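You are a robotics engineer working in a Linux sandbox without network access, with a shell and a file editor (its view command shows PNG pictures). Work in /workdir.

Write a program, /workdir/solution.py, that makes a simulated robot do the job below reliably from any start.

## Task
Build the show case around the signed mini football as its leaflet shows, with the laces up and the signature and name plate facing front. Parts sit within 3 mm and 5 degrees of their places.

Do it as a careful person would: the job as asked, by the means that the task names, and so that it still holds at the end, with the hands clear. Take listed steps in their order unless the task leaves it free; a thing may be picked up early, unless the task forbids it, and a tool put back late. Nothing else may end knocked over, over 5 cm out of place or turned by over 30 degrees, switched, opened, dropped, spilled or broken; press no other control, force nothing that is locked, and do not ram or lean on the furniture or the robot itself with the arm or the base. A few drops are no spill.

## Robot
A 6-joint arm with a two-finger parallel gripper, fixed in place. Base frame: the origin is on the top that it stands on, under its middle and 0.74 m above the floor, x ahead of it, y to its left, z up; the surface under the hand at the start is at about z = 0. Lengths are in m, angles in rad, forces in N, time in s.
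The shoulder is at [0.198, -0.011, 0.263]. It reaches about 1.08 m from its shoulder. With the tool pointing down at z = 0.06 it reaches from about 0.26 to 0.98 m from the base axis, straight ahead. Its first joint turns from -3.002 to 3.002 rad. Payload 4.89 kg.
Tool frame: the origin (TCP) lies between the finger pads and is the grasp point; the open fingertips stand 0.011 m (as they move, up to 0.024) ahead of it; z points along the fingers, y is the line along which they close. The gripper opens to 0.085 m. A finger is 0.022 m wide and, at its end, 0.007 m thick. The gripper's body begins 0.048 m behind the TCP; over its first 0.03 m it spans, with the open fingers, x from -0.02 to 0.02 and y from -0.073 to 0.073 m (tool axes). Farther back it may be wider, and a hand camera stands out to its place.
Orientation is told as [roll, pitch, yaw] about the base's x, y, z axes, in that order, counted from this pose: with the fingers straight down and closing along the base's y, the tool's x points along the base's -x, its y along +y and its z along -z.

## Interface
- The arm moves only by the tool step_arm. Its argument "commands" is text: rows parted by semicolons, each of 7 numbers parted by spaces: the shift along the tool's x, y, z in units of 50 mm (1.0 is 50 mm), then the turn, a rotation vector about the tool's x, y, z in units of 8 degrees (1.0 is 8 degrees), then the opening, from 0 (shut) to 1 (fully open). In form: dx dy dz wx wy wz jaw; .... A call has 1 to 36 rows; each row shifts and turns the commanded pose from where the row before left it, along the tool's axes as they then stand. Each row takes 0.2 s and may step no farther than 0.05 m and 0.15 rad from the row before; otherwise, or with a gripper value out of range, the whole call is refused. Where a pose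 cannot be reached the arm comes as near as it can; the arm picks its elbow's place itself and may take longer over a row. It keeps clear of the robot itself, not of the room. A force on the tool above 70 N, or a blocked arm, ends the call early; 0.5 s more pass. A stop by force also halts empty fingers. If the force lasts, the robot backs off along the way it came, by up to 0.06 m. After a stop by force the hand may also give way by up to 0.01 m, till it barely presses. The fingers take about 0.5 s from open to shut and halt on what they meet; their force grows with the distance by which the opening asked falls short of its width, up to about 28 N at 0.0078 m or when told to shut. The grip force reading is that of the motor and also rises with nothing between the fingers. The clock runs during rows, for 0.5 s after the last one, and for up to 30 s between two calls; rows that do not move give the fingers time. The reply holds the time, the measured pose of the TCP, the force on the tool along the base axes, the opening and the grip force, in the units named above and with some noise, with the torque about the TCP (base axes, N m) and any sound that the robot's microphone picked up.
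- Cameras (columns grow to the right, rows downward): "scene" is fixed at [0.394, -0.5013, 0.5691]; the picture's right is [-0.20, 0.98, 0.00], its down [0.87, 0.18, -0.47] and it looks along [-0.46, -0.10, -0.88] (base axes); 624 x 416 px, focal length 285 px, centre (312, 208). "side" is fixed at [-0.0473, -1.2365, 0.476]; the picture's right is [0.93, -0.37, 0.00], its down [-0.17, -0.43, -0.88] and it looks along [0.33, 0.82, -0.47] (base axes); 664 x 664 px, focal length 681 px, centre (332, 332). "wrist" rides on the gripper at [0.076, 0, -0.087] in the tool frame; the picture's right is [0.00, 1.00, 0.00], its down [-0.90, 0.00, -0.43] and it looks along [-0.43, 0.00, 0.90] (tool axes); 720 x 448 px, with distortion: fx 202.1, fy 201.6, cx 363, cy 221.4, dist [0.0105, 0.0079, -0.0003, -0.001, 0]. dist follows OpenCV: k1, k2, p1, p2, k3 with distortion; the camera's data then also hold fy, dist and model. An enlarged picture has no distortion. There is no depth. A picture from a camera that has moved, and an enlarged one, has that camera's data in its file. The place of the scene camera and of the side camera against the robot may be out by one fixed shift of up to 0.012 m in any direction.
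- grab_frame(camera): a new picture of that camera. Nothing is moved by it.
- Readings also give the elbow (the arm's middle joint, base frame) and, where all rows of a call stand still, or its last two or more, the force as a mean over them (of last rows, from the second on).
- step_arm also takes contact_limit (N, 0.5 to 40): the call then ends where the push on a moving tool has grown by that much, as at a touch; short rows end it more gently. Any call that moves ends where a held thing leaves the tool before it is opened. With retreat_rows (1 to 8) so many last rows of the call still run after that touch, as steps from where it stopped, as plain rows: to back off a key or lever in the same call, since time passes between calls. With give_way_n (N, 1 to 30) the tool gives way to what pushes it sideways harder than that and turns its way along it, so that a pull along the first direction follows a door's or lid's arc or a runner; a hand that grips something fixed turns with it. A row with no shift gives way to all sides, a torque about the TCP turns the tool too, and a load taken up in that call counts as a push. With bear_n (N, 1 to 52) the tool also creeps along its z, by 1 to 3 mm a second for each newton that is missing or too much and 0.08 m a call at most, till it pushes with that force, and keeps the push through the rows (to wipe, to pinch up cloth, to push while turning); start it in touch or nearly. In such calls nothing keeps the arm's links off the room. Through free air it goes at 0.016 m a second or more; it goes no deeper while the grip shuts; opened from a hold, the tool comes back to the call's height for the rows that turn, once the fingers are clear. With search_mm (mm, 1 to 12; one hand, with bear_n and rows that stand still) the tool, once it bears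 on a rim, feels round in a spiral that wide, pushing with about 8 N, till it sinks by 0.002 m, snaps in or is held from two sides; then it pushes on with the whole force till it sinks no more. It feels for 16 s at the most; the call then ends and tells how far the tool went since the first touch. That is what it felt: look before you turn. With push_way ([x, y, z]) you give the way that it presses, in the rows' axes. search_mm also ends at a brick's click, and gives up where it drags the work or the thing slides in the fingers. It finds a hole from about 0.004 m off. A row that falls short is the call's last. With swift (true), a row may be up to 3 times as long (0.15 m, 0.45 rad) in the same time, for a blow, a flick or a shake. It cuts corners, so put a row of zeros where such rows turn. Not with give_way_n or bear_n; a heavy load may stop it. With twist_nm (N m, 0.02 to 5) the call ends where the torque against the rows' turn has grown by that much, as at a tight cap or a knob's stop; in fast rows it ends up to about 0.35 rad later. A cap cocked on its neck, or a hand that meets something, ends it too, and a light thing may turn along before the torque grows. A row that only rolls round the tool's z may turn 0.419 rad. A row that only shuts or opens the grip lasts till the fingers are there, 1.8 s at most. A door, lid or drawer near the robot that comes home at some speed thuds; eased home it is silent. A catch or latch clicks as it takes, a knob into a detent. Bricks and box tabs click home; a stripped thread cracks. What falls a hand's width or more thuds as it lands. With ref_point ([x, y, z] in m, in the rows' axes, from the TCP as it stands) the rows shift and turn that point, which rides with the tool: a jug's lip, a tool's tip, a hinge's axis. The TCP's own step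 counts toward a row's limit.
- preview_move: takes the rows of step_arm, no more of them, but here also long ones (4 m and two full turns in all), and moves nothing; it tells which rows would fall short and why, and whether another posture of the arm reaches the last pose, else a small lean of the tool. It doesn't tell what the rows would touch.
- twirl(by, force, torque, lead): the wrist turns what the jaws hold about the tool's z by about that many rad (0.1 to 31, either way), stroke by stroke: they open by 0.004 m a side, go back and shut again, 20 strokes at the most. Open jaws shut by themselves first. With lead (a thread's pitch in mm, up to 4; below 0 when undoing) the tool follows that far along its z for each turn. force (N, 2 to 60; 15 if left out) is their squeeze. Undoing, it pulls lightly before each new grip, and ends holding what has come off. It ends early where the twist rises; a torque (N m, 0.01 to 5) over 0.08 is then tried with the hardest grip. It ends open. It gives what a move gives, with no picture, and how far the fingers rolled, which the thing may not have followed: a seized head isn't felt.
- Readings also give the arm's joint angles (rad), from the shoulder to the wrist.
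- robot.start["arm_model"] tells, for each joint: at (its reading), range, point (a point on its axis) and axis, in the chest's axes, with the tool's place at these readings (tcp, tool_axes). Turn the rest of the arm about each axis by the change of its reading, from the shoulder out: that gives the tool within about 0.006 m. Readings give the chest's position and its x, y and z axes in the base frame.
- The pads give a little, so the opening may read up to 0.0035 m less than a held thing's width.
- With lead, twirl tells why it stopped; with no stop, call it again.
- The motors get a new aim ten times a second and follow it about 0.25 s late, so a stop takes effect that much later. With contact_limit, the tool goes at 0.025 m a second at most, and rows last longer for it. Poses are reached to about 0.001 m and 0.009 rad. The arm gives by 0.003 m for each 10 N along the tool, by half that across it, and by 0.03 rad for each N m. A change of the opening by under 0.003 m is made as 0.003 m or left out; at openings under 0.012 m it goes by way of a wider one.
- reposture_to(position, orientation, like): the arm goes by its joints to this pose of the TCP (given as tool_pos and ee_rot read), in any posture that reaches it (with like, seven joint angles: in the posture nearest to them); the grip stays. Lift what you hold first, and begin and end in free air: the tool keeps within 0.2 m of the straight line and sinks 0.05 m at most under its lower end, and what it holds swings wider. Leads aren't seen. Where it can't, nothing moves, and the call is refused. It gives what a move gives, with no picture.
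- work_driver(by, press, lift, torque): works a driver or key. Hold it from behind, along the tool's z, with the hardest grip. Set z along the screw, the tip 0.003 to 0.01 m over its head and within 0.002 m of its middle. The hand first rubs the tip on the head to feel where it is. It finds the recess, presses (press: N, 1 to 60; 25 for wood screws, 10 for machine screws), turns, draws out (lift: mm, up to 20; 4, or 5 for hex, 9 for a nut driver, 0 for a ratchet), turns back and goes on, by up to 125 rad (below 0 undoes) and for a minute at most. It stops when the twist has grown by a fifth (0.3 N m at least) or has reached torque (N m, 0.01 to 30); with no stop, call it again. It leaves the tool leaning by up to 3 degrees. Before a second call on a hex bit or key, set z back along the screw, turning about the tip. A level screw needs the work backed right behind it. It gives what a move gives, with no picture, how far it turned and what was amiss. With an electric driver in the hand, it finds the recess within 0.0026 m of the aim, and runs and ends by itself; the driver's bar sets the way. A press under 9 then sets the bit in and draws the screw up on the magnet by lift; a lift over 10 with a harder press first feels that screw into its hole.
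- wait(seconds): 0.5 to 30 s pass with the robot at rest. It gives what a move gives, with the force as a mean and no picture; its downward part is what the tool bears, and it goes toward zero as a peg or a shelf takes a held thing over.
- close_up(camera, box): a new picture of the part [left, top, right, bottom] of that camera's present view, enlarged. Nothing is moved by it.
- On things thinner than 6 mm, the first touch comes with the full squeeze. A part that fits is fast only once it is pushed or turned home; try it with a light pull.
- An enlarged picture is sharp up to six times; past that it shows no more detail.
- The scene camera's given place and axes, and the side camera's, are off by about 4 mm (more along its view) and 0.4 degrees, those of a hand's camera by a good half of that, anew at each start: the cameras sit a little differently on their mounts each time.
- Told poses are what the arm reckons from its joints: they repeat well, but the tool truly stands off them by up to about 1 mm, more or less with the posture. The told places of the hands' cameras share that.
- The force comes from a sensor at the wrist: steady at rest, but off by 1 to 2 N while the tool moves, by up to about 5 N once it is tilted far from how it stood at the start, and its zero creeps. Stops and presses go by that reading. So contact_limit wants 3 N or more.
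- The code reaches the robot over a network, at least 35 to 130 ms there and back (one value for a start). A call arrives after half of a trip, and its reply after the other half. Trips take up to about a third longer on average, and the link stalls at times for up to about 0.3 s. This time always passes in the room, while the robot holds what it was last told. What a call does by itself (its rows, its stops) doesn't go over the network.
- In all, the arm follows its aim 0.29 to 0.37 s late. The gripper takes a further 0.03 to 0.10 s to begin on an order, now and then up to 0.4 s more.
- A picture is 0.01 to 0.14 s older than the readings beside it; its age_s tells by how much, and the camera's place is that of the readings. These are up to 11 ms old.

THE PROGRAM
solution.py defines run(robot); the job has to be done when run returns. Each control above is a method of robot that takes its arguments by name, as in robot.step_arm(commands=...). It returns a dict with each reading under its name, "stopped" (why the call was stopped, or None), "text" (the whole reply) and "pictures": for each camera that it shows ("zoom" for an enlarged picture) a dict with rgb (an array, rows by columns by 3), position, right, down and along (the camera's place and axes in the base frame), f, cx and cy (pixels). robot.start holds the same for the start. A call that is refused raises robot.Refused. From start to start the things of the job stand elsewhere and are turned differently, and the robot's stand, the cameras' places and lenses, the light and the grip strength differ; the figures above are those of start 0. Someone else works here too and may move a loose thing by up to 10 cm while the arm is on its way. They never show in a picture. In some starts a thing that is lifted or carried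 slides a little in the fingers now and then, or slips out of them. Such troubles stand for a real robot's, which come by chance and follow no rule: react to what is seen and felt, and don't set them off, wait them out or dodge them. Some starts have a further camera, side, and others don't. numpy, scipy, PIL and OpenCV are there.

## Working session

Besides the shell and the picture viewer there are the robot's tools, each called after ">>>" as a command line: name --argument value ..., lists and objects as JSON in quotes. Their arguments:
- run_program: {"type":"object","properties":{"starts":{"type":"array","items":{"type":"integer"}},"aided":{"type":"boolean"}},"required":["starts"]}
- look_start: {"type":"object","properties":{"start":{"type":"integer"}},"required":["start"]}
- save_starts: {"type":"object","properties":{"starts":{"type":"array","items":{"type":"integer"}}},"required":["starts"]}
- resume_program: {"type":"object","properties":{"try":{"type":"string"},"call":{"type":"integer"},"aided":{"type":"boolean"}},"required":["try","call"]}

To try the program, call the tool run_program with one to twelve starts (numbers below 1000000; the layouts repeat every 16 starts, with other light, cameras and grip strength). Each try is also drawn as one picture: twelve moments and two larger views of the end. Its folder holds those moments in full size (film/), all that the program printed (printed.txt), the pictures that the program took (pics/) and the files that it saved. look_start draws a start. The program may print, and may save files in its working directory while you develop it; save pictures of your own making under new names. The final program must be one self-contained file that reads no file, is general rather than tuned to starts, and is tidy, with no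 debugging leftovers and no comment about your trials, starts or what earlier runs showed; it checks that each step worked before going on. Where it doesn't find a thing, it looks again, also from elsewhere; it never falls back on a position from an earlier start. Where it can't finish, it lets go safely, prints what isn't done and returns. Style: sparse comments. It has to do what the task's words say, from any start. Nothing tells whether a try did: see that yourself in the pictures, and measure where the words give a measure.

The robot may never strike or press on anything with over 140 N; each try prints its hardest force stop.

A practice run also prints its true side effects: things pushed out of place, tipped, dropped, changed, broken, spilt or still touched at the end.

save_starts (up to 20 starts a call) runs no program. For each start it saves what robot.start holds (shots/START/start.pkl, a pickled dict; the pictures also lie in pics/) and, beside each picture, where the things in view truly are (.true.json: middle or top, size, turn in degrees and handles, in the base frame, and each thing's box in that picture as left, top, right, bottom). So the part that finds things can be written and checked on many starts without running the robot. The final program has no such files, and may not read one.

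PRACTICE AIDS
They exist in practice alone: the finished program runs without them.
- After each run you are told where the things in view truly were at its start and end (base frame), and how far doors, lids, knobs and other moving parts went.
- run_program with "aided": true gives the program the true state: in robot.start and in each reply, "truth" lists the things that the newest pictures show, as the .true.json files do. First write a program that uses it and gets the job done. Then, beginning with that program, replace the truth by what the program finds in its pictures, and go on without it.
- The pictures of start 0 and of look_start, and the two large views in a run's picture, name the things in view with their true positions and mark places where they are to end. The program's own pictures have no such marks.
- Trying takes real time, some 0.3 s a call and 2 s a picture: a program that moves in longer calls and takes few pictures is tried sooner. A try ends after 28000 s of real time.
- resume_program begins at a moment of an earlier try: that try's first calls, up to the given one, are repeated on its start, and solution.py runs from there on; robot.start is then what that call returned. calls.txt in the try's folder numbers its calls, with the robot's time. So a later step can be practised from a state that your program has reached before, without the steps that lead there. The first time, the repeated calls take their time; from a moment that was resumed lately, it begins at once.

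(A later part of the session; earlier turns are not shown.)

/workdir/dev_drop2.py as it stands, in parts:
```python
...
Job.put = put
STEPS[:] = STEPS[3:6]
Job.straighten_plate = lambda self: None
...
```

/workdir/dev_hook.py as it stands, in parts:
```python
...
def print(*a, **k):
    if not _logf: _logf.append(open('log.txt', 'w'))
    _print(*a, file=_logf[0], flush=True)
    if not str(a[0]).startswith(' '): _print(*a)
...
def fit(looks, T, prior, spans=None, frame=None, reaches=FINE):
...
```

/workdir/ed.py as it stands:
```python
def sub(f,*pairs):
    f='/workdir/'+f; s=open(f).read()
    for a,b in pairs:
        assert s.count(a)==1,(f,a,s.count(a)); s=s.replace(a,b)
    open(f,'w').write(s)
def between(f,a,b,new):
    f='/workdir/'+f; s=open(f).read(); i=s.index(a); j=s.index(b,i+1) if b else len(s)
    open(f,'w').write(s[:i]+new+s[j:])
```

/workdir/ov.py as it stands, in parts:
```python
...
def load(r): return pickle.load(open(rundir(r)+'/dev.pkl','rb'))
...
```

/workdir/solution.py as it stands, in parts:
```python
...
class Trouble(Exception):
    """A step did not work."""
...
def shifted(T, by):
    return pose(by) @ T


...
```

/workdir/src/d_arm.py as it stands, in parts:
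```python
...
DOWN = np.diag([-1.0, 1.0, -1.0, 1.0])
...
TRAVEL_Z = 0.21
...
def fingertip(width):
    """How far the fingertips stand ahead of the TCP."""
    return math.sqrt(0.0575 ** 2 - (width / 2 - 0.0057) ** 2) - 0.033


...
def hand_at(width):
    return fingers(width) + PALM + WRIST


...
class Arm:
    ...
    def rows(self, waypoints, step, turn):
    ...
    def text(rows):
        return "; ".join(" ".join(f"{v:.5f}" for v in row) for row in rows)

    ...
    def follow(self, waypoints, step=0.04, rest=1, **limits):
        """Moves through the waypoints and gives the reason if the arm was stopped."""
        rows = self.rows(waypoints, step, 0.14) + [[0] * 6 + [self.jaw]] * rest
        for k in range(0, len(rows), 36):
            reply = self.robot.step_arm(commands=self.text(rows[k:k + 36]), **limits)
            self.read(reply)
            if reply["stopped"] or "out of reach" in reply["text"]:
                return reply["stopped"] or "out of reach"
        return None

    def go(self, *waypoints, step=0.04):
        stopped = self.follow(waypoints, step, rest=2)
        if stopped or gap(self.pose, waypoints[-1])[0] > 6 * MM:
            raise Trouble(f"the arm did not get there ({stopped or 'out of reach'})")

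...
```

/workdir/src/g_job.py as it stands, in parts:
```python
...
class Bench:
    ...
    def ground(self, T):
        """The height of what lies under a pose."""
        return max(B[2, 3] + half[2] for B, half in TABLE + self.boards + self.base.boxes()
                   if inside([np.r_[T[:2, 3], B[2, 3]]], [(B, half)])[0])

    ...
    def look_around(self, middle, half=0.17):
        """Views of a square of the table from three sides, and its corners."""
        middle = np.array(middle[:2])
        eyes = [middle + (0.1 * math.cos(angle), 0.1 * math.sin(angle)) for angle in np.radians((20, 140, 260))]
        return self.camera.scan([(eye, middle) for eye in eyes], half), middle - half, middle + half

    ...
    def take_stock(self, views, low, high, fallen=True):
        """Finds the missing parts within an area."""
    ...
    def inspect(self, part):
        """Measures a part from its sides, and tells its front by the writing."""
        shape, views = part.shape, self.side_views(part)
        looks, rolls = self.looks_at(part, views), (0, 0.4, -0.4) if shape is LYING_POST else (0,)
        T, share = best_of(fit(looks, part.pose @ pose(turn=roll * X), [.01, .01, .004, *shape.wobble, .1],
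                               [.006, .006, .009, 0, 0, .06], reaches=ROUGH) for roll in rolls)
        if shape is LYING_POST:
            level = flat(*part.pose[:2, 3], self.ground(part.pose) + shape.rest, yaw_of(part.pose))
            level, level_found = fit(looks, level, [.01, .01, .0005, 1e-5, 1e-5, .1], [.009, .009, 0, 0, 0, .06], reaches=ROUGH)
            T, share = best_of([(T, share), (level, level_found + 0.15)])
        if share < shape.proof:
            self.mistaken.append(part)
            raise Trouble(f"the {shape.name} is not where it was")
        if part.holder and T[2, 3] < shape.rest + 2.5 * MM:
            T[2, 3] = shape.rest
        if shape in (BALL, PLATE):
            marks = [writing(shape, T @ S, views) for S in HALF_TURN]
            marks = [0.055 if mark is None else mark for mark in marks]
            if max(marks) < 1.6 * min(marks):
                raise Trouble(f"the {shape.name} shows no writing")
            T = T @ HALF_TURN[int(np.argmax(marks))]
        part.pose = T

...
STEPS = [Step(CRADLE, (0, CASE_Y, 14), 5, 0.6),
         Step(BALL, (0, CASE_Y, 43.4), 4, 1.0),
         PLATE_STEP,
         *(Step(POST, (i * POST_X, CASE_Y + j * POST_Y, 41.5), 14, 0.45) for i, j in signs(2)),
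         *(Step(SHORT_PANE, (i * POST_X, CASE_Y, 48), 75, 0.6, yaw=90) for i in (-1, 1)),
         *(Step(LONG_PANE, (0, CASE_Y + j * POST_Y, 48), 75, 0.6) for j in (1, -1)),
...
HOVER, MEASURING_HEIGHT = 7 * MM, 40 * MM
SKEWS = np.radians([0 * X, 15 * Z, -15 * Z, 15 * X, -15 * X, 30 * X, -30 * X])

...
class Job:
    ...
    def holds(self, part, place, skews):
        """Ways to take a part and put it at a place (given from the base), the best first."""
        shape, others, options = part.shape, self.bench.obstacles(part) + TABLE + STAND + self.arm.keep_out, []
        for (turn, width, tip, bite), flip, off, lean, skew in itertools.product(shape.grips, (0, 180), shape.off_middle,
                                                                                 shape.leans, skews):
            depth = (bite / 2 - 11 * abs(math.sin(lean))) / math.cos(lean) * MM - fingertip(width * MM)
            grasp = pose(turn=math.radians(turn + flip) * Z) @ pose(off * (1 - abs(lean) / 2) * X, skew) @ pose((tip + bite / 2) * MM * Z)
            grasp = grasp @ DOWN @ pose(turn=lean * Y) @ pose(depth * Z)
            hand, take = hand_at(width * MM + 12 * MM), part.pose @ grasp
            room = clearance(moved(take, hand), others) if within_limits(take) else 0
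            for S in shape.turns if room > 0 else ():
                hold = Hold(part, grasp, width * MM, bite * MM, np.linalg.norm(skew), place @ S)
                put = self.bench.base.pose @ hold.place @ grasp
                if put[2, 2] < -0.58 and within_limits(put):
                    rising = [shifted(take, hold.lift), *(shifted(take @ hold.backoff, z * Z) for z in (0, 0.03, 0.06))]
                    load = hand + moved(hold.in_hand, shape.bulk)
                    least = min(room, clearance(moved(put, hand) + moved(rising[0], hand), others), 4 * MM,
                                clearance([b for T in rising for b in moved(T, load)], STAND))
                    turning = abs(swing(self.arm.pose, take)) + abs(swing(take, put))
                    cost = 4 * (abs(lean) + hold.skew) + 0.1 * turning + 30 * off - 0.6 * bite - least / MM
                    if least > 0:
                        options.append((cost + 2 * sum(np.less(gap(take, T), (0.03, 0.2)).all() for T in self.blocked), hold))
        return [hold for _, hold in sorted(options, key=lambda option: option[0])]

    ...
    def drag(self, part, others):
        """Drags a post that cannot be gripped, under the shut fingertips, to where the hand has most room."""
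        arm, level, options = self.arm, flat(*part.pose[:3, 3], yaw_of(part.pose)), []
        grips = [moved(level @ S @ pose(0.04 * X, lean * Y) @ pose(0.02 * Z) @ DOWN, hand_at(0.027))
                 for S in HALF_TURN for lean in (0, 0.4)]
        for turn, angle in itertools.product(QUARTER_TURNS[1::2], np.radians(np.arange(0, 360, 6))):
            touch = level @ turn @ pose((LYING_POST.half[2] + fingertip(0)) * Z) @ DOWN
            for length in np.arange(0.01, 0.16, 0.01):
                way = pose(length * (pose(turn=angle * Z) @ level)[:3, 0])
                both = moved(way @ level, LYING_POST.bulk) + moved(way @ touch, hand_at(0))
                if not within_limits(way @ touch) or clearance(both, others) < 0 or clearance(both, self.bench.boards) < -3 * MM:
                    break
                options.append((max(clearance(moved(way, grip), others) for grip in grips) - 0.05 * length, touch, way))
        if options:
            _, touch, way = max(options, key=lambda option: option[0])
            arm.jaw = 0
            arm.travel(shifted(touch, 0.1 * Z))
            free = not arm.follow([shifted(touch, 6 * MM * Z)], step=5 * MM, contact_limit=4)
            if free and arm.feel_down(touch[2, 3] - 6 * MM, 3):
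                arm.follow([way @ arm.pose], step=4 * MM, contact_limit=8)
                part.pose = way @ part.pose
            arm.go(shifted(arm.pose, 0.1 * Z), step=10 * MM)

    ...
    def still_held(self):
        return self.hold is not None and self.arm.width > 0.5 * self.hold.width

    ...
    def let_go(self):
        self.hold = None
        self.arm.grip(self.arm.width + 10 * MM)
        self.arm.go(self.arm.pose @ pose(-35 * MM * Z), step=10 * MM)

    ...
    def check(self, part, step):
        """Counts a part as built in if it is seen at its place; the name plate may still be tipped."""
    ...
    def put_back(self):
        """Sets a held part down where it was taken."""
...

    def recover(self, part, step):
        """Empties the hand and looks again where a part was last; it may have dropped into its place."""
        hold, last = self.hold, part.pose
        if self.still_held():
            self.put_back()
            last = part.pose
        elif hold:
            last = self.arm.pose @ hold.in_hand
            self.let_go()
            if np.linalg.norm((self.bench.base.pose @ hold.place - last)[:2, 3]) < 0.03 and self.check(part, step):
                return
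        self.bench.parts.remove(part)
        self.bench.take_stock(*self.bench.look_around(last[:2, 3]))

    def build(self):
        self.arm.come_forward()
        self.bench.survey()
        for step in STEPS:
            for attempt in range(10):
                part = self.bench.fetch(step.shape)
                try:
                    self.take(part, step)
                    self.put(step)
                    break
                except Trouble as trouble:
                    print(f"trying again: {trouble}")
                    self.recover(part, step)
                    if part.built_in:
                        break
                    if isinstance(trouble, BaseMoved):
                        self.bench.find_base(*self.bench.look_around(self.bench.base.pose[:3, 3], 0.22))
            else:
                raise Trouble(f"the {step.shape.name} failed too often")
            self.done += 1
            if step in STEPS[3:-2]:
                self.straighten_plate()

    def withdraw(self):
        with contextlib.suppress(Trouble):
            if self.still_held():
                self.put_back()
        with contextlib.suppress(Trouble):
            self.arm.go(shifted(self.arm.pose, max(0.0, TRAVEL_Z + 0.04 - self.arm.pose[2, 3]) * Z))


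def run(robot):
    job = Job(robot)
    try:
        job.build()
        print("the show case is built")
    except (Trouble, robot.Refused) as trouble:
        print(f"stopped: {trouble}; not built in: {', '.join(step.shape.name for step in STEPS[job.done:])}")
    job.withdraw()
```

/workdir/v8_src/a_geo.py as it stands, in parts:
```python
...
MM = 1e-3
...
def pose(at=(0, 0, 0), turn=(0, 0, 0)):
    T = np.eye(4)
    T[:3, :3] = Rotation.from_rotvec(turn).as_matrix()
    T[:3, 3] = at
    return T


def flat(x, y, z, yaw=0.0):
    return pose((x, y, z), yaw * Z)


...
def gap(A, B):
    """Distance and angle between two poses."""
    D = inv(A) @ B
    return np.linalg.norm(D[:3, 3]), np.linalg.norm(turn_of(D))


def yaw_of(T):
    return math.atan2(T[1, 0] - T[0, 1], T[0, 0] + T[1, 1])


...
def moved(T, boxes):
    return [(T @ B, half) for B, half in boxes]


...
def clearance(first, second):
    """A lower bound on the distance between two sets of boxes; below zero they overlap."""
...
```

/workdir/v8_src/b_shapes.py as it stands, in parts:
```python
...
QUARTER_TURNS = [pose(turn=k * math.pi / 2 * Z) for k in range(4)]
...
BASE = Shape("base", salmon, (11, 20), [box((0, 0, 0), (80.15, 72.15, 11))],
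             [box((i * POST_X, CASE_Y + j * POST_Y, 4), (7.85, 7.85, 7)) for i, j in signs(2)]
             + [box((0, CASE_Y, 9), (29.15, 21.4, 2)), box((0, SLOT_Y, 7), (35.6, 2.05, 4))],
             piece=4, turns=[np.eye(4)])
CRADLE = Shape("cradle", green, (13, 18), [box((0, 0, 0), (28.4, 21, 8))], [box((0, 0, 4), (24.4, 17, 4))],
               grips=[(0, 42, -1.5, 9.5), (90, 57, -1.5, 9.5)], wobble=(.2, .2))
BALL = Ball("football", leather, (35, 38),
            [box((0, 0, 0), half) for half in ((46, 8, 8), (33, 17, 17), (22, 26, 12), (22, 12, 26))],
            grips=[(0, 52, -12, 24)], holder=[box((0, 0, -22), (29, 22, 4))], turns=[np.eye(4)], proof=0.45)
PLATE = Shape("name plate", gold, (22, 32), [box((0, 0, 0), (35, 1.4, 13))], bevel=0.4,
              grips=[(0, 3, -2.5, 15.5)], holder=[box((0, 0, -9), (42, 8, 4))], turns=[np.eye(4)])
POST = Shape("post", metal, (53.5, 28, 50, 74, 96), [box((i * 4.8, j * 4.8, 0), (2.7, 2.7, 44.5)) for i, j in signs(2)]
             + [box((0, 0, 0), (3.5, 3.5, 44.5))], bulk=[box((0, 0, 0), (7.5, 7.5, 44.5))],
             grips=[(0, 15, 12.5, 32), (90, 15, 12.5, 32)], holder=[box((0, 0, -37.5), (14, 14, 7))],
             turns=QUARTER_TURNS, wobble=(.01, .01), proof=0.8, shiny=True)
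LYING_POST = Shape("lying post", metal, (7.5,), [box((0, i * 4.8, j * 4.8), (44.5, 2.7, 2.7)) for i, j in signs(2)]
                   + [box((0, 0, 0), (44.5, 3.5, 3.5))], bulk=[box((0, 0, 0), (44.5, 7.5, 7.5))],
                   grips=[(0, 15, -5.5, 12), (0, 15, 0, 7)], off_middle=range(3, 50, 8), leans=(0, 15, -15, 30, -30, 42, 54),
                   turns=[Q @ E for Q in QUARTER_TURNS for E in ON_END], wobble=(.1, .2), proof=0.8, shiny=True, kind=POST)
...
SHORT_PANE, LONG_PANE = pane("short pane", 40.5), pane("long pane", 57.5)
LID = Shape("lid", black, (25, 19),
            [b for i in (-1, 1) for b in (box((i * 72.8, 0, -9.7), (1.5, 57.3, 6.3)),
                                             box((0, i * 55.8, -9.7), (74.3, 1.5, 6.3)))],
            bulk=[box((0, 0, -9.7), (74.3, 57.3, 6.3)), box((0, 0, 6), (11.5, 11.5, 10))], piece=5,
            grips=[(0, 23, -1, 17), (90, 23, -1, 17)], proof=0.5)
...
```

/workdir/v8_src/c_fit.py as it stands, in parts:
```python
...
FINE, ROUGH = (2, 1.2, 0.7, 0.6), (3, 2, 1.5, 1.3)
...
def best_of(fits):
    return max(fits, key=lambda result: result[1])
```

```bash
cd /workdir && for r in 046_start63 046_start66; do echo == $r; ./lg $r 200 | awk '/trying again/{f=1} f' | grep -v "search\|inspect\|measure_base\|TEXT\|settle\|measure_held post\|pick_up post\|check post\|grip c[0-9]* [1-9]" | sed 's/ by \[[^]]*\] \[[^]]*\]//; s/trying again/!!/; s/\[(.*)\] rel/rel/; s/ t [0-9.]*$//' | cut -c1-150; done | head -120
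```

```text
== 046_start63
!!: dropped on purpose
 stock c68 at [276. -654.] [('lying post*', '[278.9 -717.4 17.2] [13.4 -0.4 95.2]', 3)] posts 
 fit12 c78 pick_up lying post 0.99 -> [280.9 -716.9 16.8] [-0.3 -0. 95.3] ERR [-1.1 0.1 -0.2] yaw 5.0 tilt 90
 grip c80 0.0 -> 16.1 28.2 [-0.8 -0.1 -0.1] tool [278.2 -760.2 40.3] [15.4 -0.1 -84.7]
 fit13 c83 measure_held lying post 0.72 -> [199.2 -258.2 73.5] [-0.3 0.2 174.9] ERR [0.2 -1.2 0.5] yaw 85.0 tilt 90 slid -1.1 0 [0.72 0.73 0.59]
 feel c95 to 35.9 -> True went 13.8 rel [-0.7 -0. 1.2] [0.1 0.1 -0.2]
!!: a post had fallen
 stock c107 at [200. -256.] [('lying post*', '[199.8 -255.9 15.6] [-3.1 -0.6 -6.3]', 2)] posts 
 fit20 c116 pick_up lying post 0.73 -> [200.7 -255.9 16.2] [0.3 0. -6.3] ERR [-0.3 -0.9 -0.8] yaw 84.0 tilt 90
 grip c118 0.0 -> 14.8 27.9 [0.7 0.5 1.7] tool [237.9 -260.1 41.1] [0.4 42.1 -5.7]
 fit21 c122 measure_held lying post 0.83 -> [199.7 -255. 107.7] [167. -89.1 7.8] ERR [-0.3 0. 0.7] yaw -95.0 tilt 1 slid -0.3 0 [0.83 0.82 0.82]
 feel c135 to 88.1 -> True went 14.1 rel [0.5 0.8 0. ] [0.2 -0. -0. ]
!!: a post had fallen
 stock c146 at [200. -256.] [('post', '[198.9 -257. 53.5] [0. 0. -4.8]', 1)] posts 
 grip c157 0.0 -> 14.8 27.8 [-0.4 0.1 -0.4] tool [200.1 -258. 91.1] [-0.2 -0.1 -4.9]
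 feel c178 to 115.3 -> False went 9.2 rel [-0.2 -0.4 11.5] [0.2 0. -0.1]
 feel c189 to 89.0 -> True went 12.0 rel [-0. -0.2 -0.5] [0.2 0. -0.1]
 grip c208 0.0 -> 14.8 28.2 [-0.2 0.4 0.1] tool [224.4 -734.5 90. ] [0.2 0.4 -0.1]
 grip c212 0.0 -> 0.0 21.1 [-1.8 -0.6 0.5] tool [334.7 -625.5 128.8] [-0.2 -19.8 90. ]
!!: dropped on purpose
 stock c223 at [335. -613.] [('lying post*', '[334.5 -649.7 17.1] [4.3 0.1 -90.1]', 1)] posts 
!!: a post had fallen
 stock c243 at [339. -650.] [('lying post*', '[334.3 -650. 17.3] [4. -0.1 -90. ]', 1)] posts 
!!: a post had fallen
 stock c263 at [339. -650.] [('lying post*', '[334.4 -650. 16.3] [-4.2 -0.1 89.9]', 1)] posts 
!!: a post had fallen
 stock c283 at [339. -650.] [('lying post*', '[334.5 -650.3 17.6] [3.9 -0.1 -90.1]', 1)] posts 
!!: a post had fallen
 stock c303 at [339. -651.] [('lying post*', '[334.3 -649.8 16.9] [4.3 -0.2 -90. ]', 1)] posts 
!!: a post had fallen
 stock c323 at [340. -650.] [('lying post*', '[334.3 -649.9 16.4] [3.9 0. -90.1]', 1)] posts 
!!: a post had fallen
 stock c343 at [339. -651.] [('lying post*', '[334.2 -650.1 16.6] [4.1 -0.3 -90. ]', 1)] posts 
!!: a post had fallen
 stock c363 at [339. -651.] [('lying post*', '[334.4 -650.1 17.3] [4.2 -0.1 -90. ]', 1)] posts 
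 feel c384 to 43.0 -> True went 7.6 rel 
!!: a post had fallen
 stock c395 at [336. -670.] [('lying post*', '[336.5 -669.1 16.9] [-1.2 0.1 90. ]', 1)] posts 
 fit74 c408 pick_up lying post 0.89 -> [336.9 -669.1 16.8] [0.1 0.1 89.8] ERR [-1.1 -0.1 -0.2] yaw 0.0 tilt 90
 grip c410 0.0 -> 15.1 27.2 [-1.3 0.7 2.7] tool [336.3 -704.4 37.3] [-0.2 -0.2 -105. ]
 fit75 c413 measure_held lying post 0.41 -> [316.7 -161. 69.7] [0.1 0. 85. ] ERR [-8.3 1. -1.3] yaw -20.0 tilt 90 slid 1.5 0 [0.41 0.41 0.4 ]
 feel c428 to 35.3 -> True went 16.3 rel [0.1 0.2 -1.1] [0.2 0.1 -0.1]
!!: a post had fallen
 stock c439 at [314. -161.] [('lying post*', '[321.7 -162.1 18.4] [-16.2 0.2 70. ]', 2)] posts 
stopped: the post failed too often; not built in: post, post
 mount [1.1 1.1 -3.6] [-0. 0. -0.2] gains [0.83 0.86 0.96] calls 440
== 046_start66
!!: dropped on purpose
 stock c80 at [278. -704.] [('lying post*', '[278.8 -666.4 16. ] [0.5 0.6 88.7]', 1)] posts 
!!: a post had fallen
 stock c102 at [283. -667.] [('lying post*', '[279.3 -667. 16.2] [-5.3 0.2 88.7]', 1)] posts 
 feel c124 to 42.7 -> True went 7.0 rel 
!!: a post had fallen
 stock c135 at [283. -647.] [('lying post*', '[282.8 -647.3 16. ] [-0.2 -0.1 88.7]', 2)] posts 
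 fit20 c144 pick_up lying post 0.97 -> [282.7 -646.3 17.1] [0. 0. 88.6] ERR [-0.3 -0.3 0.1] yaw -1.0 tilt 90
 grip c146 0.0 -> 15.3 20.8 [1.5 -1.9 0.7] tool [283.7 -600.1 35.3] [0. 54.1 88.6]
 fit21 c149 measure_held lying post 0.87 -> [273.1 -816.1 107.1] [-4.6 -89.7 4.1] ERR [-0.9 -1.1 0.1] yaw -90.0 tilt 0 slid 0.1 0 [0.87 0.86 0.87]
 feel c163 to 96.7 -> True went 14.8 rel [0.5 -0.8 0.2] [0.1 -0.2 -0.2]
!!: a post had fallen
 stock c175 at [274. -817.] [('post', '[274.3 -817.9 53.5] [0. 0. 0.6]', 1)] posts 
 grip c206 0.0 -> 14.7 20.4 [-0.5 -0.3 0.6] tool [225.7 -785.7 91.8] [0.1 0. -0.2]
 feel c227 to 102.6 -> False went 10.5 rel [-0.3 0.2 11. ] [-0.1 0. 0.1]
 feel c237 to 89.2 -> True went 11.0 rel [0.3 0.1 -0. ] [-0. 0.1 0.1]
 grip c275 0.0 -> 14.7 20.7 [-0.5 0.3 0.6] tool [274.1 -817.6 91.3] [-0.3 0.2 0. ]
 grip c279 0.0 -> 0.0 15.3 [-1.4 0.6 0.4] tool [335.5 -676.7 130.6] [-0.1 -20.1 90. ]
!!: dropped on purpose
 stock c290 at [336. -663.] [('lying post*', '[335.5 -700.2 17.1] [4.8 -0. -90. ]', 1)] posts 
 feel c313 to 42.7 -> True went 6.6 rel 
!!: a post had fallen
 stock c324 at [335. -720.] [('lying post*', '[335.8 -719.8 16.4] [-0.9 0.2 90. ]', 2)] posts 
 fit46 c342 pick_up lying post 0.99 -> [335.8 -719.7 16.8] [-0.3 -0. 90. ] ERR [-1.2 -0.7 -0.2] yaw 0.0 tilt 90
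 grip c344 0.0 -> 15.6 20.9 [-2. 0.9 2.4] tool [328.1 -763.2 43.9] [15.7 14.7 -86.1]
 fit47 c347 measure_held lying post 0.78 -> [302.1 -173.7 68.6] [0.2 0.2 -83.8] ERR [-0.9 -0.7 0.6] yaw -175.0 tilt 90 slid 0.1 0 [0.78 0.84 0.81]
 feel c362 to 40.6 -> True went 15.0 rel [0.5 -0.6 -0.2] [-0.3 -0. 0.4]
!!: a post had fallen
 stock c373 at [306. -173.] [('lying post*', '[307.5 -173.4 16.2] [-2.4 0.2 97.5]', 2)] posts 
 fit54 c403 pick_up lying post 0.92 -> [307.5 -173.1 15.7] [0.3 -0. 97.5] ERR [-0.5 -1.1 -1.3] yaw -172.0 tilt 90
 grip c405 0.0 -> 15.3 21.1 [0.8 0. -0.2] tool [309.6 -129.1 41.8] [15.5 14.7 101.1]
 fit55 c408 measure_held lying post 0.56 -> [307.1 -172.8 71.1] [0.3 -1. 96.6] ERR [0.1 0.2 -2.9] yaw -173.0 tilt 91 slid -0.1 0 [0.56 0.58 0.56]
 feel c423 to 38.9 -> True went 15.9 rel [-0.5 0.1 -1.2] [-0. 0.1 0.1]
!!: a post had fallen
 stock c434 at [306. -173.] [('lying post*', '[305.1 -173.9 15.5] [-1.9 0.2 96. ]', 2)] posts 
 fit62 c455 pick_up lying post 0.98 -> [306.2 -173.9 16.1] [0. -0.1 96. ] ERR [0.2 -0.9 -0.9] yaw -174.0 tilt 90
 grip c457 0.0 -> 14.7 20.8 [-2.1 -0.1 0.6] tool [310.4 -210.7 40.4] [-0. 42. -83.6]
 fit63 c461 measure_held lying post 0.97 -> [305.5 -173.1 106.8] [-2. 89. -86.1] ERR [-0.5 -1.1 -0.2] yaw 6.0 tilt 180 slid 1.1 0 [0.97 0.97 0.94]
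 feel c474 to 88.1 -> True went 15.0 rel [0.1 -0.4 0.2] [-0.2 -0.3 -0.2]
!!: a post had fallen
 stock c486 at [306. -173.] [('post', '[305.1 -171.9 53.5] [0. 0. 6.7]', 1)] posts 
 grip c497 0.0 -> 14.7 20.6 [-0.2 0.3 -0.1] tool [304.8 -172.2 90.5] [0. -0.3 6.5]
 feel c513 to 100.4 -> True went 6.7 rel [-0.4 -0.2 14. ] [0. 0.3 -0.1]
 feel c531 to 100.4 -> False went 11.3 rel [0.1 0.3 10.3] [-0. 0.1 0. ]
 feel c540 to 89.0 -> True went 9.3 rel [0. 0.3 1. ] [0.1 0.1 0. ]
 grip c614 0.0 -> 14.7 20.8 [-1.3 0.4 0.1] tool [322.1 -847.7 92.4] [-0.1 -12. 0.1]
 grip c618 0.0 -> 0.0 15.5 [-0.1 0.2 -0.1] tool [217.4 -693.4 132.6] [0. -7.9 -89.9]
!!: dropped on purpose
 stock c629 at [217. -693.] [('lying post*', '[215.8 -637.3 16.4] [-3.8 1.2 91.5]', 1)] posts 
 fit99 c639 pick_up lying post 0.82 -> [215.6 -637.6 16.2] [0.2 0. 91.4] ERR [-0.4 -0.6 -0.8] yaw -179.0 tilt 90
 grip c641 0.0 -> 15.3 20.7 [-3.2 -0.3 -0.1] tool [214.3 -610.9 35.7] [0.2 0. 106.1]
 fit102 c644 measure_held lying post 0.31 -> [204.1 -815.4 64.8] [0.2 -0.6 -180. ] ERR [0.1 -6.4 -7.2] yaw -75.0 tilt 90 slid 6.6 2 [0.28 0.3 0.31]
 feel c653 to 39.4 -> True went 8.0 rel [0.6 0.1 6.6] [-0.2 0.2 0.1]
!!: a post had fallen
 stock c665 at [204. -816.] [('lying post*', '[203.7 -819.3 15.5] [-1.3 -1.1 8.6]', 2)] posts 
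 feel c852 to 41.9 -> True went 4.7 rel 
!!: a post had fallen
 stock c873 at [55. -842.] [('lying post*', '[146. -825.8 13.6] [12.9 -8.9 8.4]', 2)] posts 
 fit111 c903 pick_up lying post 0.92 -> [145.2 -828. 12.2] [-1.5 -8.9 8.3] ERR [-1.8 -1. -1.8] yaw -1.0 tilt 99
 grip c905 0.0 -> 0.0 17.0 [-0.6 0.4 0.2] tool [131.9 -829.8 28.7] [1.6 8.5 -171.3]
!!: the fingers missed the lying post
 stock c916 at [145. -828.] [('lying post*', '[58.5 -819.5 7.1] [-2.2 -0.3 5.6]', 9)] posts 
 feel c981 to 32.3 -> True went 5.3 rel 
!!: a post had fallen
 stock c1004 at [-99. -830.] [('lying post*', '[-94.3 -836.6 7.5] [-10.6 1. 6. ]', 7)] posts 
 feel c1078 to 32.5 -> True went 7.1 rel 
!!: a post had fallen
 stock c1110 at [-244. -846.] [] posts [(-89, -351, -732, 90), (227, -846, 54, 0), (232, -545, 53, 180), (319, -569, 53, 0)]
 stock c1119 at [301. -501.] [] posts [(-89, -351, -732, 90), (227, -846, 54, 0), (232, -545, 53, 180), (319, -569, 53, 0)]
 stock c1129 at [274. -747.] [] posts [(-89, -351, -732, 90), (227, -846, 54, 0), (232, -545, 53, 180), (319, -569, 53, 0)]
 stock c1138 at [278. -246.] [('post', '[138. -169.8 53.5] [0. 0. -3.6]', 387)] posts 
 grip c1169 0.0 -> 14.7 20.7 [-0.3 0.1 0.1] tool [225.5 -847. 89.8] [0. 0.1 179.4]
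```

```bash
cd /workdir && ./lg 046_start63 200 | grep "inspect lying" | sed -n '9,16p' | sed 's/ by \[[^]]*\] \[[^]]*\]//' | cut -c1-150; python3 - <<'EOF'
from data import *
D=pickle.load(open('runs/046_start63/dev.pkl','rb'))
st=[s for s in D['stocks'] if s['call']==243][0]
SH={s.name:s for s in (BASE,CRADLE,BALL,PLATE,POST,LYING_POST,SHORT_PANE,LONG_PANE,LID)}
others=list(st['fixtures'])
for n,T,b,h in st['parts']:
    others+=h+moved(T,SH[n].bulk)
    if 'pane' in n: print(n,np.round(T[:3,3]*1e3),np.degrees(yaw_of(T)).round(1))
print([(np.round(B[:3,3]*1e3,1),h) for B,h in st['boards']])
for f in D['fits'][27:37]:
  if f['who']=='inspect':
    level=flat(*f['T'][:3,3],yaw_of(f['T']))
    touch=level@QUARTER_TURNS[1]@pose((LYING_POST.half[2]+fingertip(0))*Z)@DOWN
    way=pose(-.01*Y)
    print(round(f['share'],2),np.round(level[:3,3]*1e3,1),'%.4f %.4f %.4f'%(clearance(moved(way@level,LYING_POST.bulk),others),clearance(moved(way@touch,hand_at(0)),others),clearance(moved(way@level,LYING_POST.bulk),st['boards'])))
EOF
```

```text
 fit38 c229 inspect lying post 0.75 -> [334.6 -650.1 17.3] [9.3 -0.1 -90. ] ERR [-0.4 -0.1 0.3] yaw 0.0 tilt 90
 fit39 c229 inspect lying post 0.71 -> [337.5 -650.3 14.4] [25.2 -0.1 -90.1] ERR [2.5 -0.3 -2.6] yaw 0.0 tilt 90
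 fit40 c229 inspect lying post 0.90 -> [339.2 -650.4 11.6] [-19.4 -0.5 -89.9] ERR [4.2 -0.4 -5.4] yaw 0.0 tilt 90
 fit41 c229 inspect lying post 0.74 -> [333.7 -650.1 17. ] [0. -0. -90.] ERR [-1.3 -0.1 -0. ] yaw 0.0 tilt 90
 fit42 c249 inspect lying post 0.76 -> [334.6 -649.9 17.2] [9.3 -0.1 -90. ] ERR [-0.4 0.1 0.2] yaw 0.0 tilt 90
 fit43 c249 inspect lying post 0.73 -> [337.5 -650. 14.4] [26. 0.1 -90.2] ERR [2.5 -0. -2.6] yaw 0.0 tilt 90
 fit44 c249 inspect lying post 0.92 -> [339.2 -650.3 11.4] [-19.5 -0.5 -89.9] ERR [4.2 -0.3 -5.6] yaw 0.0 tilt 90
 fit45 c249 inspect lying post 0.75 -> [333.7 -649.9 16.9] [0. -0. -90.] ERR [-1.3 0.1 -0.1] yaw 0.0 tilt 90
long pane [ 364. -632.   46.] 90.2
long pane [ 248. -633.   46.] 89.8
short pane [ 188. -633.   46.] 89.9
short pane [ 305. -634.   46.] 89.9
[(array([ 273.5, -695.1,    4.5]), array([0.13, 0.12, 0.  ])), (array([ 275.7, -192.6,    4.5]), array([0.13, 0.12, 0.  ]))]
0.99 [ 224.2 -734.4   53.5] 0.0230 0.0253 0.0370
```

```bash
cd /workdir && cat > /tmp/e7.py <<'EOF'
import sys; sys.path.insert(0,'/workdir')
from ed import *
between('src/g_job.py','        T, share = best_of(fit(looks, part.pose @ pose(turn=roll * X), [.01, .01, .004, *shape.wobble','        if share < shape.proof:','''        fits = [fit(looks, part.pose @ pose(turn=roll * X), [.01, .01, .004, *shape.wobble, .1],
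                    [.006, .006, .009, 0, 0, .06], reaches=ROUGH) for roll in rolls]
        if shape is LYING_POST:
            level = flat(*part.pose[:2, 3], self.ground(part.pose) + shape.rest, yaw_of(part.pose))
            T, share = fit(looks, level, [.01, .01, .0005, 1e-5, 1e-5, .1], [.009, .009, 0, 0, 0, .06], reaches=ROUGH)
            fits = [(T, share + 0.15)] + [(P, found) for P, found in fits if P[2, 3] > level[2, 3] - 2 * MM]
        T, share = best_of(fits)
''')
sub('src/g_job.py',
 ('SKEWS = np.radians([0 * X, 15 * Z, -15 * Z, 15 * X, -15 * X, 30 * X, -30 * X])','SKEWS = np.radians([0, 15, -15, 30, -30])'),
 ('pose(off * (1 - abs(lean) / 2) * X, skew)','pose(off * (1 - abs(lean) / 2) * X, skew * X)'),
 ('np.linalg.norm(skew), place @ S)','abs(skew), place @ S)'),
 ('''                options.append((max(clearance(moved(way, grip), others) for grip in grips) - 0.05 * length, touch, way))
''','''                room = min(max(clearance(moved(way, grip), others) for grip in grips), 12 * MM)
                options.append((room - 0.03 * gap(way @ level, self.bench.base.pose)[0], touch, way))
'''))
sub('dev_drop2.py',('STEPS[:] = STEPS[3:6]','del STEPS[6:]'))
EOF
python3 /tmp/e7.py; ./mk.sh dev_hook.py dev_drop2.py
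```

```text
1580 solution.py
```

>>> run_program --starts '[63,66]' --aided true

```text
start 63: the program ran to its end; ended at 1193 s after 763 calls; force stops 0; side effects: none; picture: runs/047_start63/film.png
truly, at the start (base frame, m): show case base middle [0.312, -0.459, 0.011], turned 81.0 degrees; ball cradle middle [0.18, -0.347, 0.012], turned -65.0 degrees; signed mini football middle [0.342, -0.274, 0.035], turned -95.0 degrees; grooved post middle [0.225, -0.735, 0.054], turned -90.0 degrees; grooved post middle [0.225, -0.797, 0.054], turned -90.0 degrees; grooved post middle [0.325, -0.735, 0.054], turned -90.0 degrees; grooved post middle [0.325, -0.797, 0.054], turned -90.0 degrees; long clear pane middle [0.364, -0.633, 0.046], turned -90.0 degrees; short clear pane middle [0.19, -0.633, 0.046], turned -90.0 degrees; short clear pane middle [0.306, -0.633, 0.046], turned -90.0 degrees; long clear pane middle [0.248, -0.633, 0.046], turned -90.0 degrees; show case lid middle [0.229, -0.137, 0.025], turned -95.0 degrees; name plate middle [0.351, -0.139, 0.022], turned -95.0 degrees; leaflet middle [0.564, -0.387, 0.133], turned -86.0 degrees; football board middle [0.277, -0.193, 0.009], turned -95.0 degrees; yellow towel middle [0.404, 0.075, 0.023], its own corners [[0.306, 0.028, 0.003], [0.431, 0.057, 0.003], [0.474, 0.161, 0.003], [0.266, 0.085, 0.003]], 26% lying open
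truly, at the end (base frame, m): show case base middle [0.312, -0.459, 0.011], turned 81.0 degrees; ball cradle middle [0.302, -0.458, 0.025], turned -99.0 degrees; signed mini football middle [0.303, -0.459, 0.054], turned 81.0 degrees; grooved post middle [0.249, -0.512, 0.053], turned -9.0 degrees; grooved post middle [0.225, -0.797, 0.054], turned -90.0 degrees; grooved post middle [0.338, -0.526, 0.053], turned 81.0 degrees; grooved post middle [0.356, -0.403, 0.053], turned 172.0 degrees; long clear pane middle [0.364, -0.633, 0.046], turned -90.0 degrees; short clear pane middle [0.19, -0.633, 0.046], turned -90.0 degrees; short clear pane middle [0.306, -0.633, 0.046], turned -90.0 degrees; long clear pane middle [0.248, -0.633, 0.046], turned -90.0 degrees; show case lid middle [0.228, -0.181, 0.025], turned -93.0 degrees; name plate middle [0.372, -0.468, 0.027], turned 81.0 degrees; leaflet middle [0.564, -0.387, 0.133], turned -86.0 degrees; football board middle [0.276, -0.193, 0.009], turned -95.0 degrees; pane board middle [0.275, -0.695, 0.012], turned -90.0 degrees
trying again: dropped on purpose
trying again: a post had fallen
trying again: a post had fallen
trying again: a post had fallen
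trying again: dropped on purpose
trying again: a post had fallen
trying again: a post had fallen
trying again: a post had fallen
trying again: the arm did not get there (stopped in row 7: the held thing left the tool; the commanded pose is now the measured one)
trying again: a post had fallen
trying again: a post had fallen
trying again: a post had fallen
the show case is built

start 66: the program ran to its end; ended at 1570 s after 1035 calls; force stops 0; side effects: none; picture: runs/047_start66/film.png
truly, at the start (base frame, m): show case base middle [0.301, -0.5, 0.011], turned 75.0 degrees; ball cradle middle [0.217, -0.35, 0.017], turned -106.0 degrees; signed mini football middle [0.359, -0.312, 0.035], turned -84.0 degrees; grooved post middle [0.225, -0.785, 0.054], turned -90.0 degrees; grooved post middle [0.225, -0.847, 0.054], turned -90.0 degrees; grooved post middle [0.325, -0.785, 0.054], turned -90.0 degrees; grooved post middle [0.325, -0.847, 0.054], turned -90.0 degrees; long clear pane middle [0.364, -0.683, 0.046], turned -90.0 degrees; short clear pane middle [0.19, -0.683, 0.046], turned -90.0 degrees; short clear pane middle [0.306, -0.683, 0.046], turned -90.0 degrees; long clear pane middle [0.248, -0.683, 0.046], turned -90.0 degrees; show case lid middle [0.222, -0.199, 0.025], turned -84.0 degrees; name plate middle [0.342, -0.178, 0.022], turned -84.0 degrees; leaflet middle [0.56, -0.486, 0.133], turned -90.0 degrees; football board middle [0.279, -0.245, 0.009], turned -84.0 degrees; pane board middle [0.275, -0.745, 0.012], turned -90.0 degrees
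truly, at the end (base frame, m): show case base middle [0.301, -0.5, 0.011], turned 75.0 degrees; ball cradle middle [0.292, -0.497, 0.025], turned -105.0 degrees; signed mini football middle [0.292, -0.497, 0.054], turned 75.0 degrees; grooved post middle [0.232, -0.545, 0.053], turned 165.0 degrees; grooved post middle [0.225, -0.847, 0.054], turned -90.0 degrees; grooved post middle [0.319, -0.569, 0.053], turned 75.0 degrees; grooved post middle [0.22, -0.635, 0.017], turned 1.0 degrees; long clear pane middle [0.364, -0.683, 0.046], turned -90.0 degrees; short clear pane middle [0.19, -0.683, 0.046], turned -90.0 degrees; short clear pane middle [0.306, -0.683, 0.046], turned -90.0 degrees; long clear pane middle [0.248, -0.683, 0.046], turned -90.0 degrees; show case lid middle [0.221, -0.199, 0.025], turned -84.0 degrees; name plate middle [0.359, -0.516, 0.027], turned 75.0 degrees; pane board middle [0.275, -0.745, 0.012], turned -90.0 degrees
trying again: dropped on purpose
trying again: the lying post is not where it was
trying again: a post had fallen
trying again: a post had fallen
trying again: a post had fallen
trying again: dropped on purpose
trying again: a post had fallen
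trying again: a post had fallen
trying again: a post had fallen
trying again: a post had fallen
trying again: dropped on purpose
trying again: a post had fallen
trying again: a post had fallen
trying again: a post had fallen
trying again: a post had fallen
trying again: a post had fallen
trying again: a post had fallen
trying again: a post had fallen
trying again: a post had fallen
trying again: a post had fallen
stopped: the post failed too often; not built in: post
```

```bash
cd /workdir && ./lg 047_start66 200 | tac | awk '/dropped on purpose/{exit} {print}' | tac | grep -v "search\|inspect\|measure_base\|TEXT\|settle\|measure_held post\|pick_up post\|check post\|grip c[0-9]* [1-9]" | sed 's/ by \[[^]]*\] \[[^]]*\]//; s/trying again/!!/; s/\[(.*)\] rel/rel/; s/ t [0-9.]*$//' | cut -c1-150 | grep -v "had fallen" | head -24; tail -60 runs/047_start66/log.txt | grep PREVIEW | tail -3 | cut -c1-260
```

```text
 stock c778 at [219. -704.] [('lying post*', '[217.3 -666.3 16.6] [-2.6 0.9 91.2]', 1)] posts 
 feel c794 to 42.5 -> True went 5.5 rel 
 stock c805 at [217. -637.] [('lying post*', '[216.9 -637.1 16.6] [1.7 -0.4 -88.8]', 1)] posts 
 feel c822 to 42.6 -> True went 6.3 rel 
 stock c833 at [210. -630.] [('lying post*', '[210.3 -630.2 16.6] [-2.2 0.6 91.1]', 1)] posts 
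 feel c850 to 42.7 -> True went 7.1 rel 
 stock c861 at [219. -636.] [('lying post*', '[219.2 -634.8 16.6] [-2.4 0.8 91.3]', 1)] posts 
 feel c878 to 42.8 -> True went 6.8 rel 
 stock c889 at [210. -631.] [('lying post*', '[210. -630.4 16.5] [-1.9 0.7 91.1]', 1)] posts 
 feel c907 to 42.6 -> True went 7.8 rel 
 stock c918 at [218. -636.] [('lying post*', '[218.7 -635.4 16.5] [-1.8 0. 91.3]', 1)] posts 
 feel c935 to 42.5 -> True went 6.4 rel 
 stock c946 at [210. -631.] [('lying post*', '[210.2 -630.4 15.6] [-1.4 0.2 91.1]', 2)] posts 
 feel c963 to 42.4 -> True went 7.6 rel 
 stock c974 at [219. -635.] [('lying post*', '[219.7 -635.6 16.1] [-2.6 0.4 91.3]', 2)] posts 
 feel c992 to 42.5 -> True went 8.1 rel 
 stock c1003 at [210. -633.] [('lying post*', '[210.1 -632.7 16.5] [1.7 -0.6 -88.9]', 1)] posts 
 feel c1021 to 42.3 -> True went 7.0 rel 
 stock c1032 at [219. -636.] [('lying post*', '[219.5 -635.5 16. ] [-1.8 0.3 91.2]', 1)] posts 
stopped: the post failed too often; not built in: post
 mount [0.5 2.6 -2.4] [0.2 -0.1 -0. ] gains [0.69 0.7 0.75] calls 1033
```

```bash
cd /workdir && cat > /tmp/e8.py <<'EOF'
import sys; sys.path.insert(0,'/workdir')
from ed import *
between('src/g_job.py','    def recover(self, part, step):','    def build(self):','''    def recover(self, part, step):
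        """Empties the hand and looks again where a part was last; it may have dropped into its place."""
        if self.still_held():
            with contextlib.suppress(Trouble):
                self.put_back()
            if self.still_held():
                raise Trouble(f"the {part.shape.name} cannot be set down")
        hold, last = self.hold, part.pose
        if hold:
            last = self.arm.pose @ hold.in_hand
            self.let_go()
            if np.linalg.norm((self.bench.base.pose @ step.place - last)[:2, 3]) < 0.03 and self.check(part, step):
                return
        self.bench.parts.remove(part)
        with contextlib.suppress(NoViewpoint):
            self.bench.take_stock(*self.bench.look_around(last[:2, 3]))

''')
between('src/g_job.py','    def withdraw(self):',None,'''    def withdraw(self):
        with contextlib.suppress(Trouble):
            if self.still_held():
                self.put_back()
        with contextlib.suppress(Trouble):
            self.arm.go(shifted(self.arm.pose, max(0.0, TRAVEL_Z + 0.04 - self.arm.pose[2, 3]) * Z))


def run(robot):
    job = Job(robot)
    try:
        job.build()
        print("the show case is built")
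    except Trouble as trouble:
        print(f"stopped: {trouble}; not built in: {', '.join(step.shape.name for step in STEPS[job.done:])}")
    finally:
        job.withdraw()
''')
sub('src/d_arm.py',('''            reply = self.robot.step_arm(commands=self.text(rows[k:k + 36]), **limits)
''','''            try:
                reply = self.robot.step_arm(commands=self.text(rows[k:k + 36]), **limits)
            except self.robot.Refused as refusal:
                return str(refusal)
'''))
EOF
python3 /tmp/e8.py; ./mk.sh; python3 -m pyflakes solution.py 2>&1 | head; awk 'length>130{print FILENAME":"FNR": "length}' src/*.py; sed -n '/^class Hold/,/def still_held/p' src/g_job.py
```

```text
1455 solution.py
python3.13: No module named pyflakes
src/g_job.py:127: 132
src/g_job.py:282: 142
class Hold:
    """How a part is gripped: the tool's pose on it, and where it then is in the hand."""

    def __init__(self, part, grasp, width, bite, skew, place):
        self.part, self.grasp, self.width, self.bite, self.skew, self.place = part, grasp, width, bite, skew, place
        self.in_hand, self.origin = inv(grasp), part.pose
        self.lift = (22 if part.shape.kind.holder else 4) * MM * Z
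        upright = (part.pose @ grasp)[2, 2] < -0.99
        self.backoff = pose(-(bite + 0.02 if upright else 0.07) * Z)

    def note(self, tool, keep=(1, 1, 1)):
        """Takes the part's measured pose, as far as flat pads let it lie so."""
        slip = inv(tool) @ self.part.pose @ self.grasp
        turns = (1, 1, 1) if self.part.shape in (BALL, LID) else Y
        self.in_hand = pose(slip[:3, 3] * keep, turn_of(slip) * turns) @ inv(self.grasp)


class Job:
    def __init__(self, robot):
        self.arm = Arm(robot)
        self.camera = Camera(robot, self.arm)
        self.bench = Bench(self.camera)
        self.hold, self.done, self.blocked = None, 0, []

    def holds(self, part, place, skews):
        """Ways to take a part and put it at a place (given from the base), the best first."""
        shape, others, options = part.shape, self.bench.obstacles(part) + TABLE + STAND + self.arm.keep_out, []
        for (turn, width, tip, bite), flip, off, lean, skew in itertools.product(shape.grips, (0, 180), shape.off_middle,
                                                                                 shape.leans, skews):
            depth = (bite / 2 - 11 * abs(math.sin(lean))) / math.cos(lean) * MM - fingertip(width * MM)
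            grasp = pose(turn=math.radians(turn + flip) * Z) @ pose(off * (1 - abs(lean) / 2) * X, skew * X) @ pose((tip + bite / 2) * MM * Z)
            grasp = grasp @ DOWN @ pose(turn=lean * Y) @ pose(depth * Z)
            hand, take = hand_at(width * MM + 12 * MM), part.pose @ grasp
            room = clearance(moved(take, hand), others) if within_limits(take) else 0
            for S in shape.turns if room > 0 else ():
                hold = Hold(part, grasp, width * MM, bite * MM, abs(skew), place @ S)
                put = self.bench.base.pose @ hold.place @ grasp
                if put[2, 2] < -0.58 and within_limits(put):
                    rising = [shifted(take, hold.lift), *(shifted(take @ hold.backoff, z * Z) for z in (0, 0.03, 0.06))]
                    load = hand + moved(hold.in_hand, shape.bulk)
                    least = min(room, clearance(moved(put, hand) + moved(rising[0], hand), others), 4 * MM,
                                clearance([b for T in rising for b in moved(T, load)], STAND))
                    turning = abs(swing(self.arm.pose, take)) + abs(swing(take, put))
                    cost = 4 * (abs(lean) + hold.skew) + 0.1 * turning + 30 * off - 0.6 * bite - least / MM
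                    if least > 0:
                        options.append((cost + 2 * sum(np.less(gap(take, T), (0.03, 0.2)).all() for T in self.blocked), hold))
        return [hold for _, hold in sorted(options, key=lambda option: option[0])]

    def choose_hold(self, part, place, skews=SKEWS[:1]):
        """The best hold that the arm can reach, if there is one."""
        for hold in self.holds(part, place, skews)[:30]:
            take, put = part.pose @ hold.grasp, self.bench.base.pose @ hold.place @ hold.grasp
            above = take @ hold.backoff
            if self.arm.can_follow(route(self.arm.pose, above) + [take, above] + route(above, shifted(put, -10 * MM * Z))):
                return hold
        return None

    def approach(self, hold):
        self.arm.jaw = (hold.width + 12 * MM) / FULL_OPENING
        self.arm.travel(hold.part.pose @ hold.grasp @ hold.backoff)

    def close_on(self, hold):
        arm, name = self.arm, hold.part.shape.name
        if arm.follow([hold.part.pose @ hold.grasp], step=5 * MM, rest=2, contact_limit=6):
            self.blocked.append(hold.part.pose @ hold.grasp)
            arm.go(arm.pose @ hold.backoff, step=10 * MM)
            raise Trouble(f"the fingers met something at the {name}")
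        arm.grip(0)
        if not -2.5 * MM < arm.width - hold.width < 1.5 * MM + 0.025 * hold.skew:
            self.let_go()
            raise Trouble(f"the fingers missed the {name}")

    def take(self, part, step):
        self.bench.inspect(part)
        if part.shape is LYING_POST:
            self.stand_up(part)
            raise Trouble("a post had fallen")
        hold = self.choose_hold(part, step.place)
        if hold is None:
            raise Trouble(f"no way to put the {part.shape.name} in from where it was")
        self.pick_up(hold)

    def stand_up(self, part):
        """Stands up a post that lies free on a board; any other fallen post is first laid there."""
        bench, found, across = self.bench, part.pose, np.linspace(-0.07, 0.07, 5)
        spots = [board @ flat(x, y, half[2], yaw)
                 for (board, half), x, y, yaw in itertools.product(bench.boards, across, across, (0, math.pi / 2))]
        others = bench.obstacles(part)[len(bench.boards):]
        flat_on_board = found[2, 2] > 0.9999 and 5 * MM < bench.ground(found) < 15 * MM
        for spot in sorted(spots, key=lambda spot: -clearance(moved(spot, LYING_POST.bulk), others))[:6]:
            upright, lying = inv(bench.base.pose) @ shifted(spot, POST.half[2] * Z), shifted(spot, LYING_POST.rest * Z)
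            hold = self.choose_hold(part, upright) if flat_on_board else None
            if hold is None:
                part.pose = lying
                onward = self.choose_hold(part, upright)
                part.pose = found
                hold = onward and self.choose_hold(part, inv(bench.base.pose) @ lying @ ON_END[0], SKEWS)
            if hold:
                self.pick_up(hold)
                hold.origin = bench.base.pose @ hold.place
                return self.put_back()
        self.drag(part, others + STAND + self.arm.keep_out)

    def drag(self, part, others):
        """Drags a post that cannot be gripped, under the shut fingertips, to where the hand has most room."""
        arm, level, options = self.arm, flat(*part.pose[:3, 3], yaw_of(part.pose)), []
        grips = [moved(level @ S @ pose(0.04 * X, lean * Y) @ pose(0.02 * Z) @ DOWN, hand_at(0.027))
                 for S in HALF_TURN for lean in (0, 0.4)]
        for turn, angle in itertools.product(QUARTER_TURNS[1::2], np.radians(np.arange(0, 360, 6))):
            touch = level @ turn @ pose((LYING_POST.half[2] + fingertip(0)) * Z) @ DOWN
            for length in np.arange(0.01, 0.16, 0.01):
                way = pose(length * (pose(turn=angle * Z) @ level)[:3, 0])
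                both = moved(way @ level, LYING_POST.bulk) + moved(way @ touch, hand_at(0))
                if not within_limits(way @ touch) or clearance(both, others) < 0 or clearance(both, self.bench.boards) < -3 * MM:
                    break
                room = min(max(clearance(moved(way, grip), others) for grip in grips), 12 * MM)
                options.append((room - 0.03 * gap(way @ level, self.bench.base.pose)[0], touch, way))
        if options:
            _, touch, way = max(options, key=lambda option: option[0])
            arm.jaw = 0
            arm.travel(shifted(touch, 0.1 * Z))
            free = not arm.follow([shifted(touch, 6 * MM * Z)], step=5 * MM, contact_limit=4)
            if free and arm.feel_down(touch[2, 3] - 6 * MM, 3):
                arm.follow([way @ arm.pose], step=4 * MM, contact_limit=8)
                part.pose = way @ part.pose
            arm.go(shifted(arm.pose, 0.1 * Z), step=10 * MM)

    def pick_up(self, hold):
        arm, part = self.arm, hold.part
        self.approach(hold)
        view = self.camera.shoot(part.outer(5 * MM))
        part.pose, share = self.bench.measure(part, [view], [.002, .002, .001, .01, .005, .02], [.002, .002, .002, 0, 0, 0])
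        if share < 0.7 * part.shape.proof:
            raise Trouble(f"the {part.shape.name} is not where it was")
        self.close_on(hold)
        self.hold = hold
        self.bench.fixtures += part.holder
        hold.note(arm.pose, keep=(1, 0, 1))
        hold.origin = arm.pose @ hold.in_hand
        arm.go(shifted(arm.pose, hold.lift), shifted(arm.pose @ hold.backoff, hold.lift), step=8 * MM)

    def still_held(self):
```

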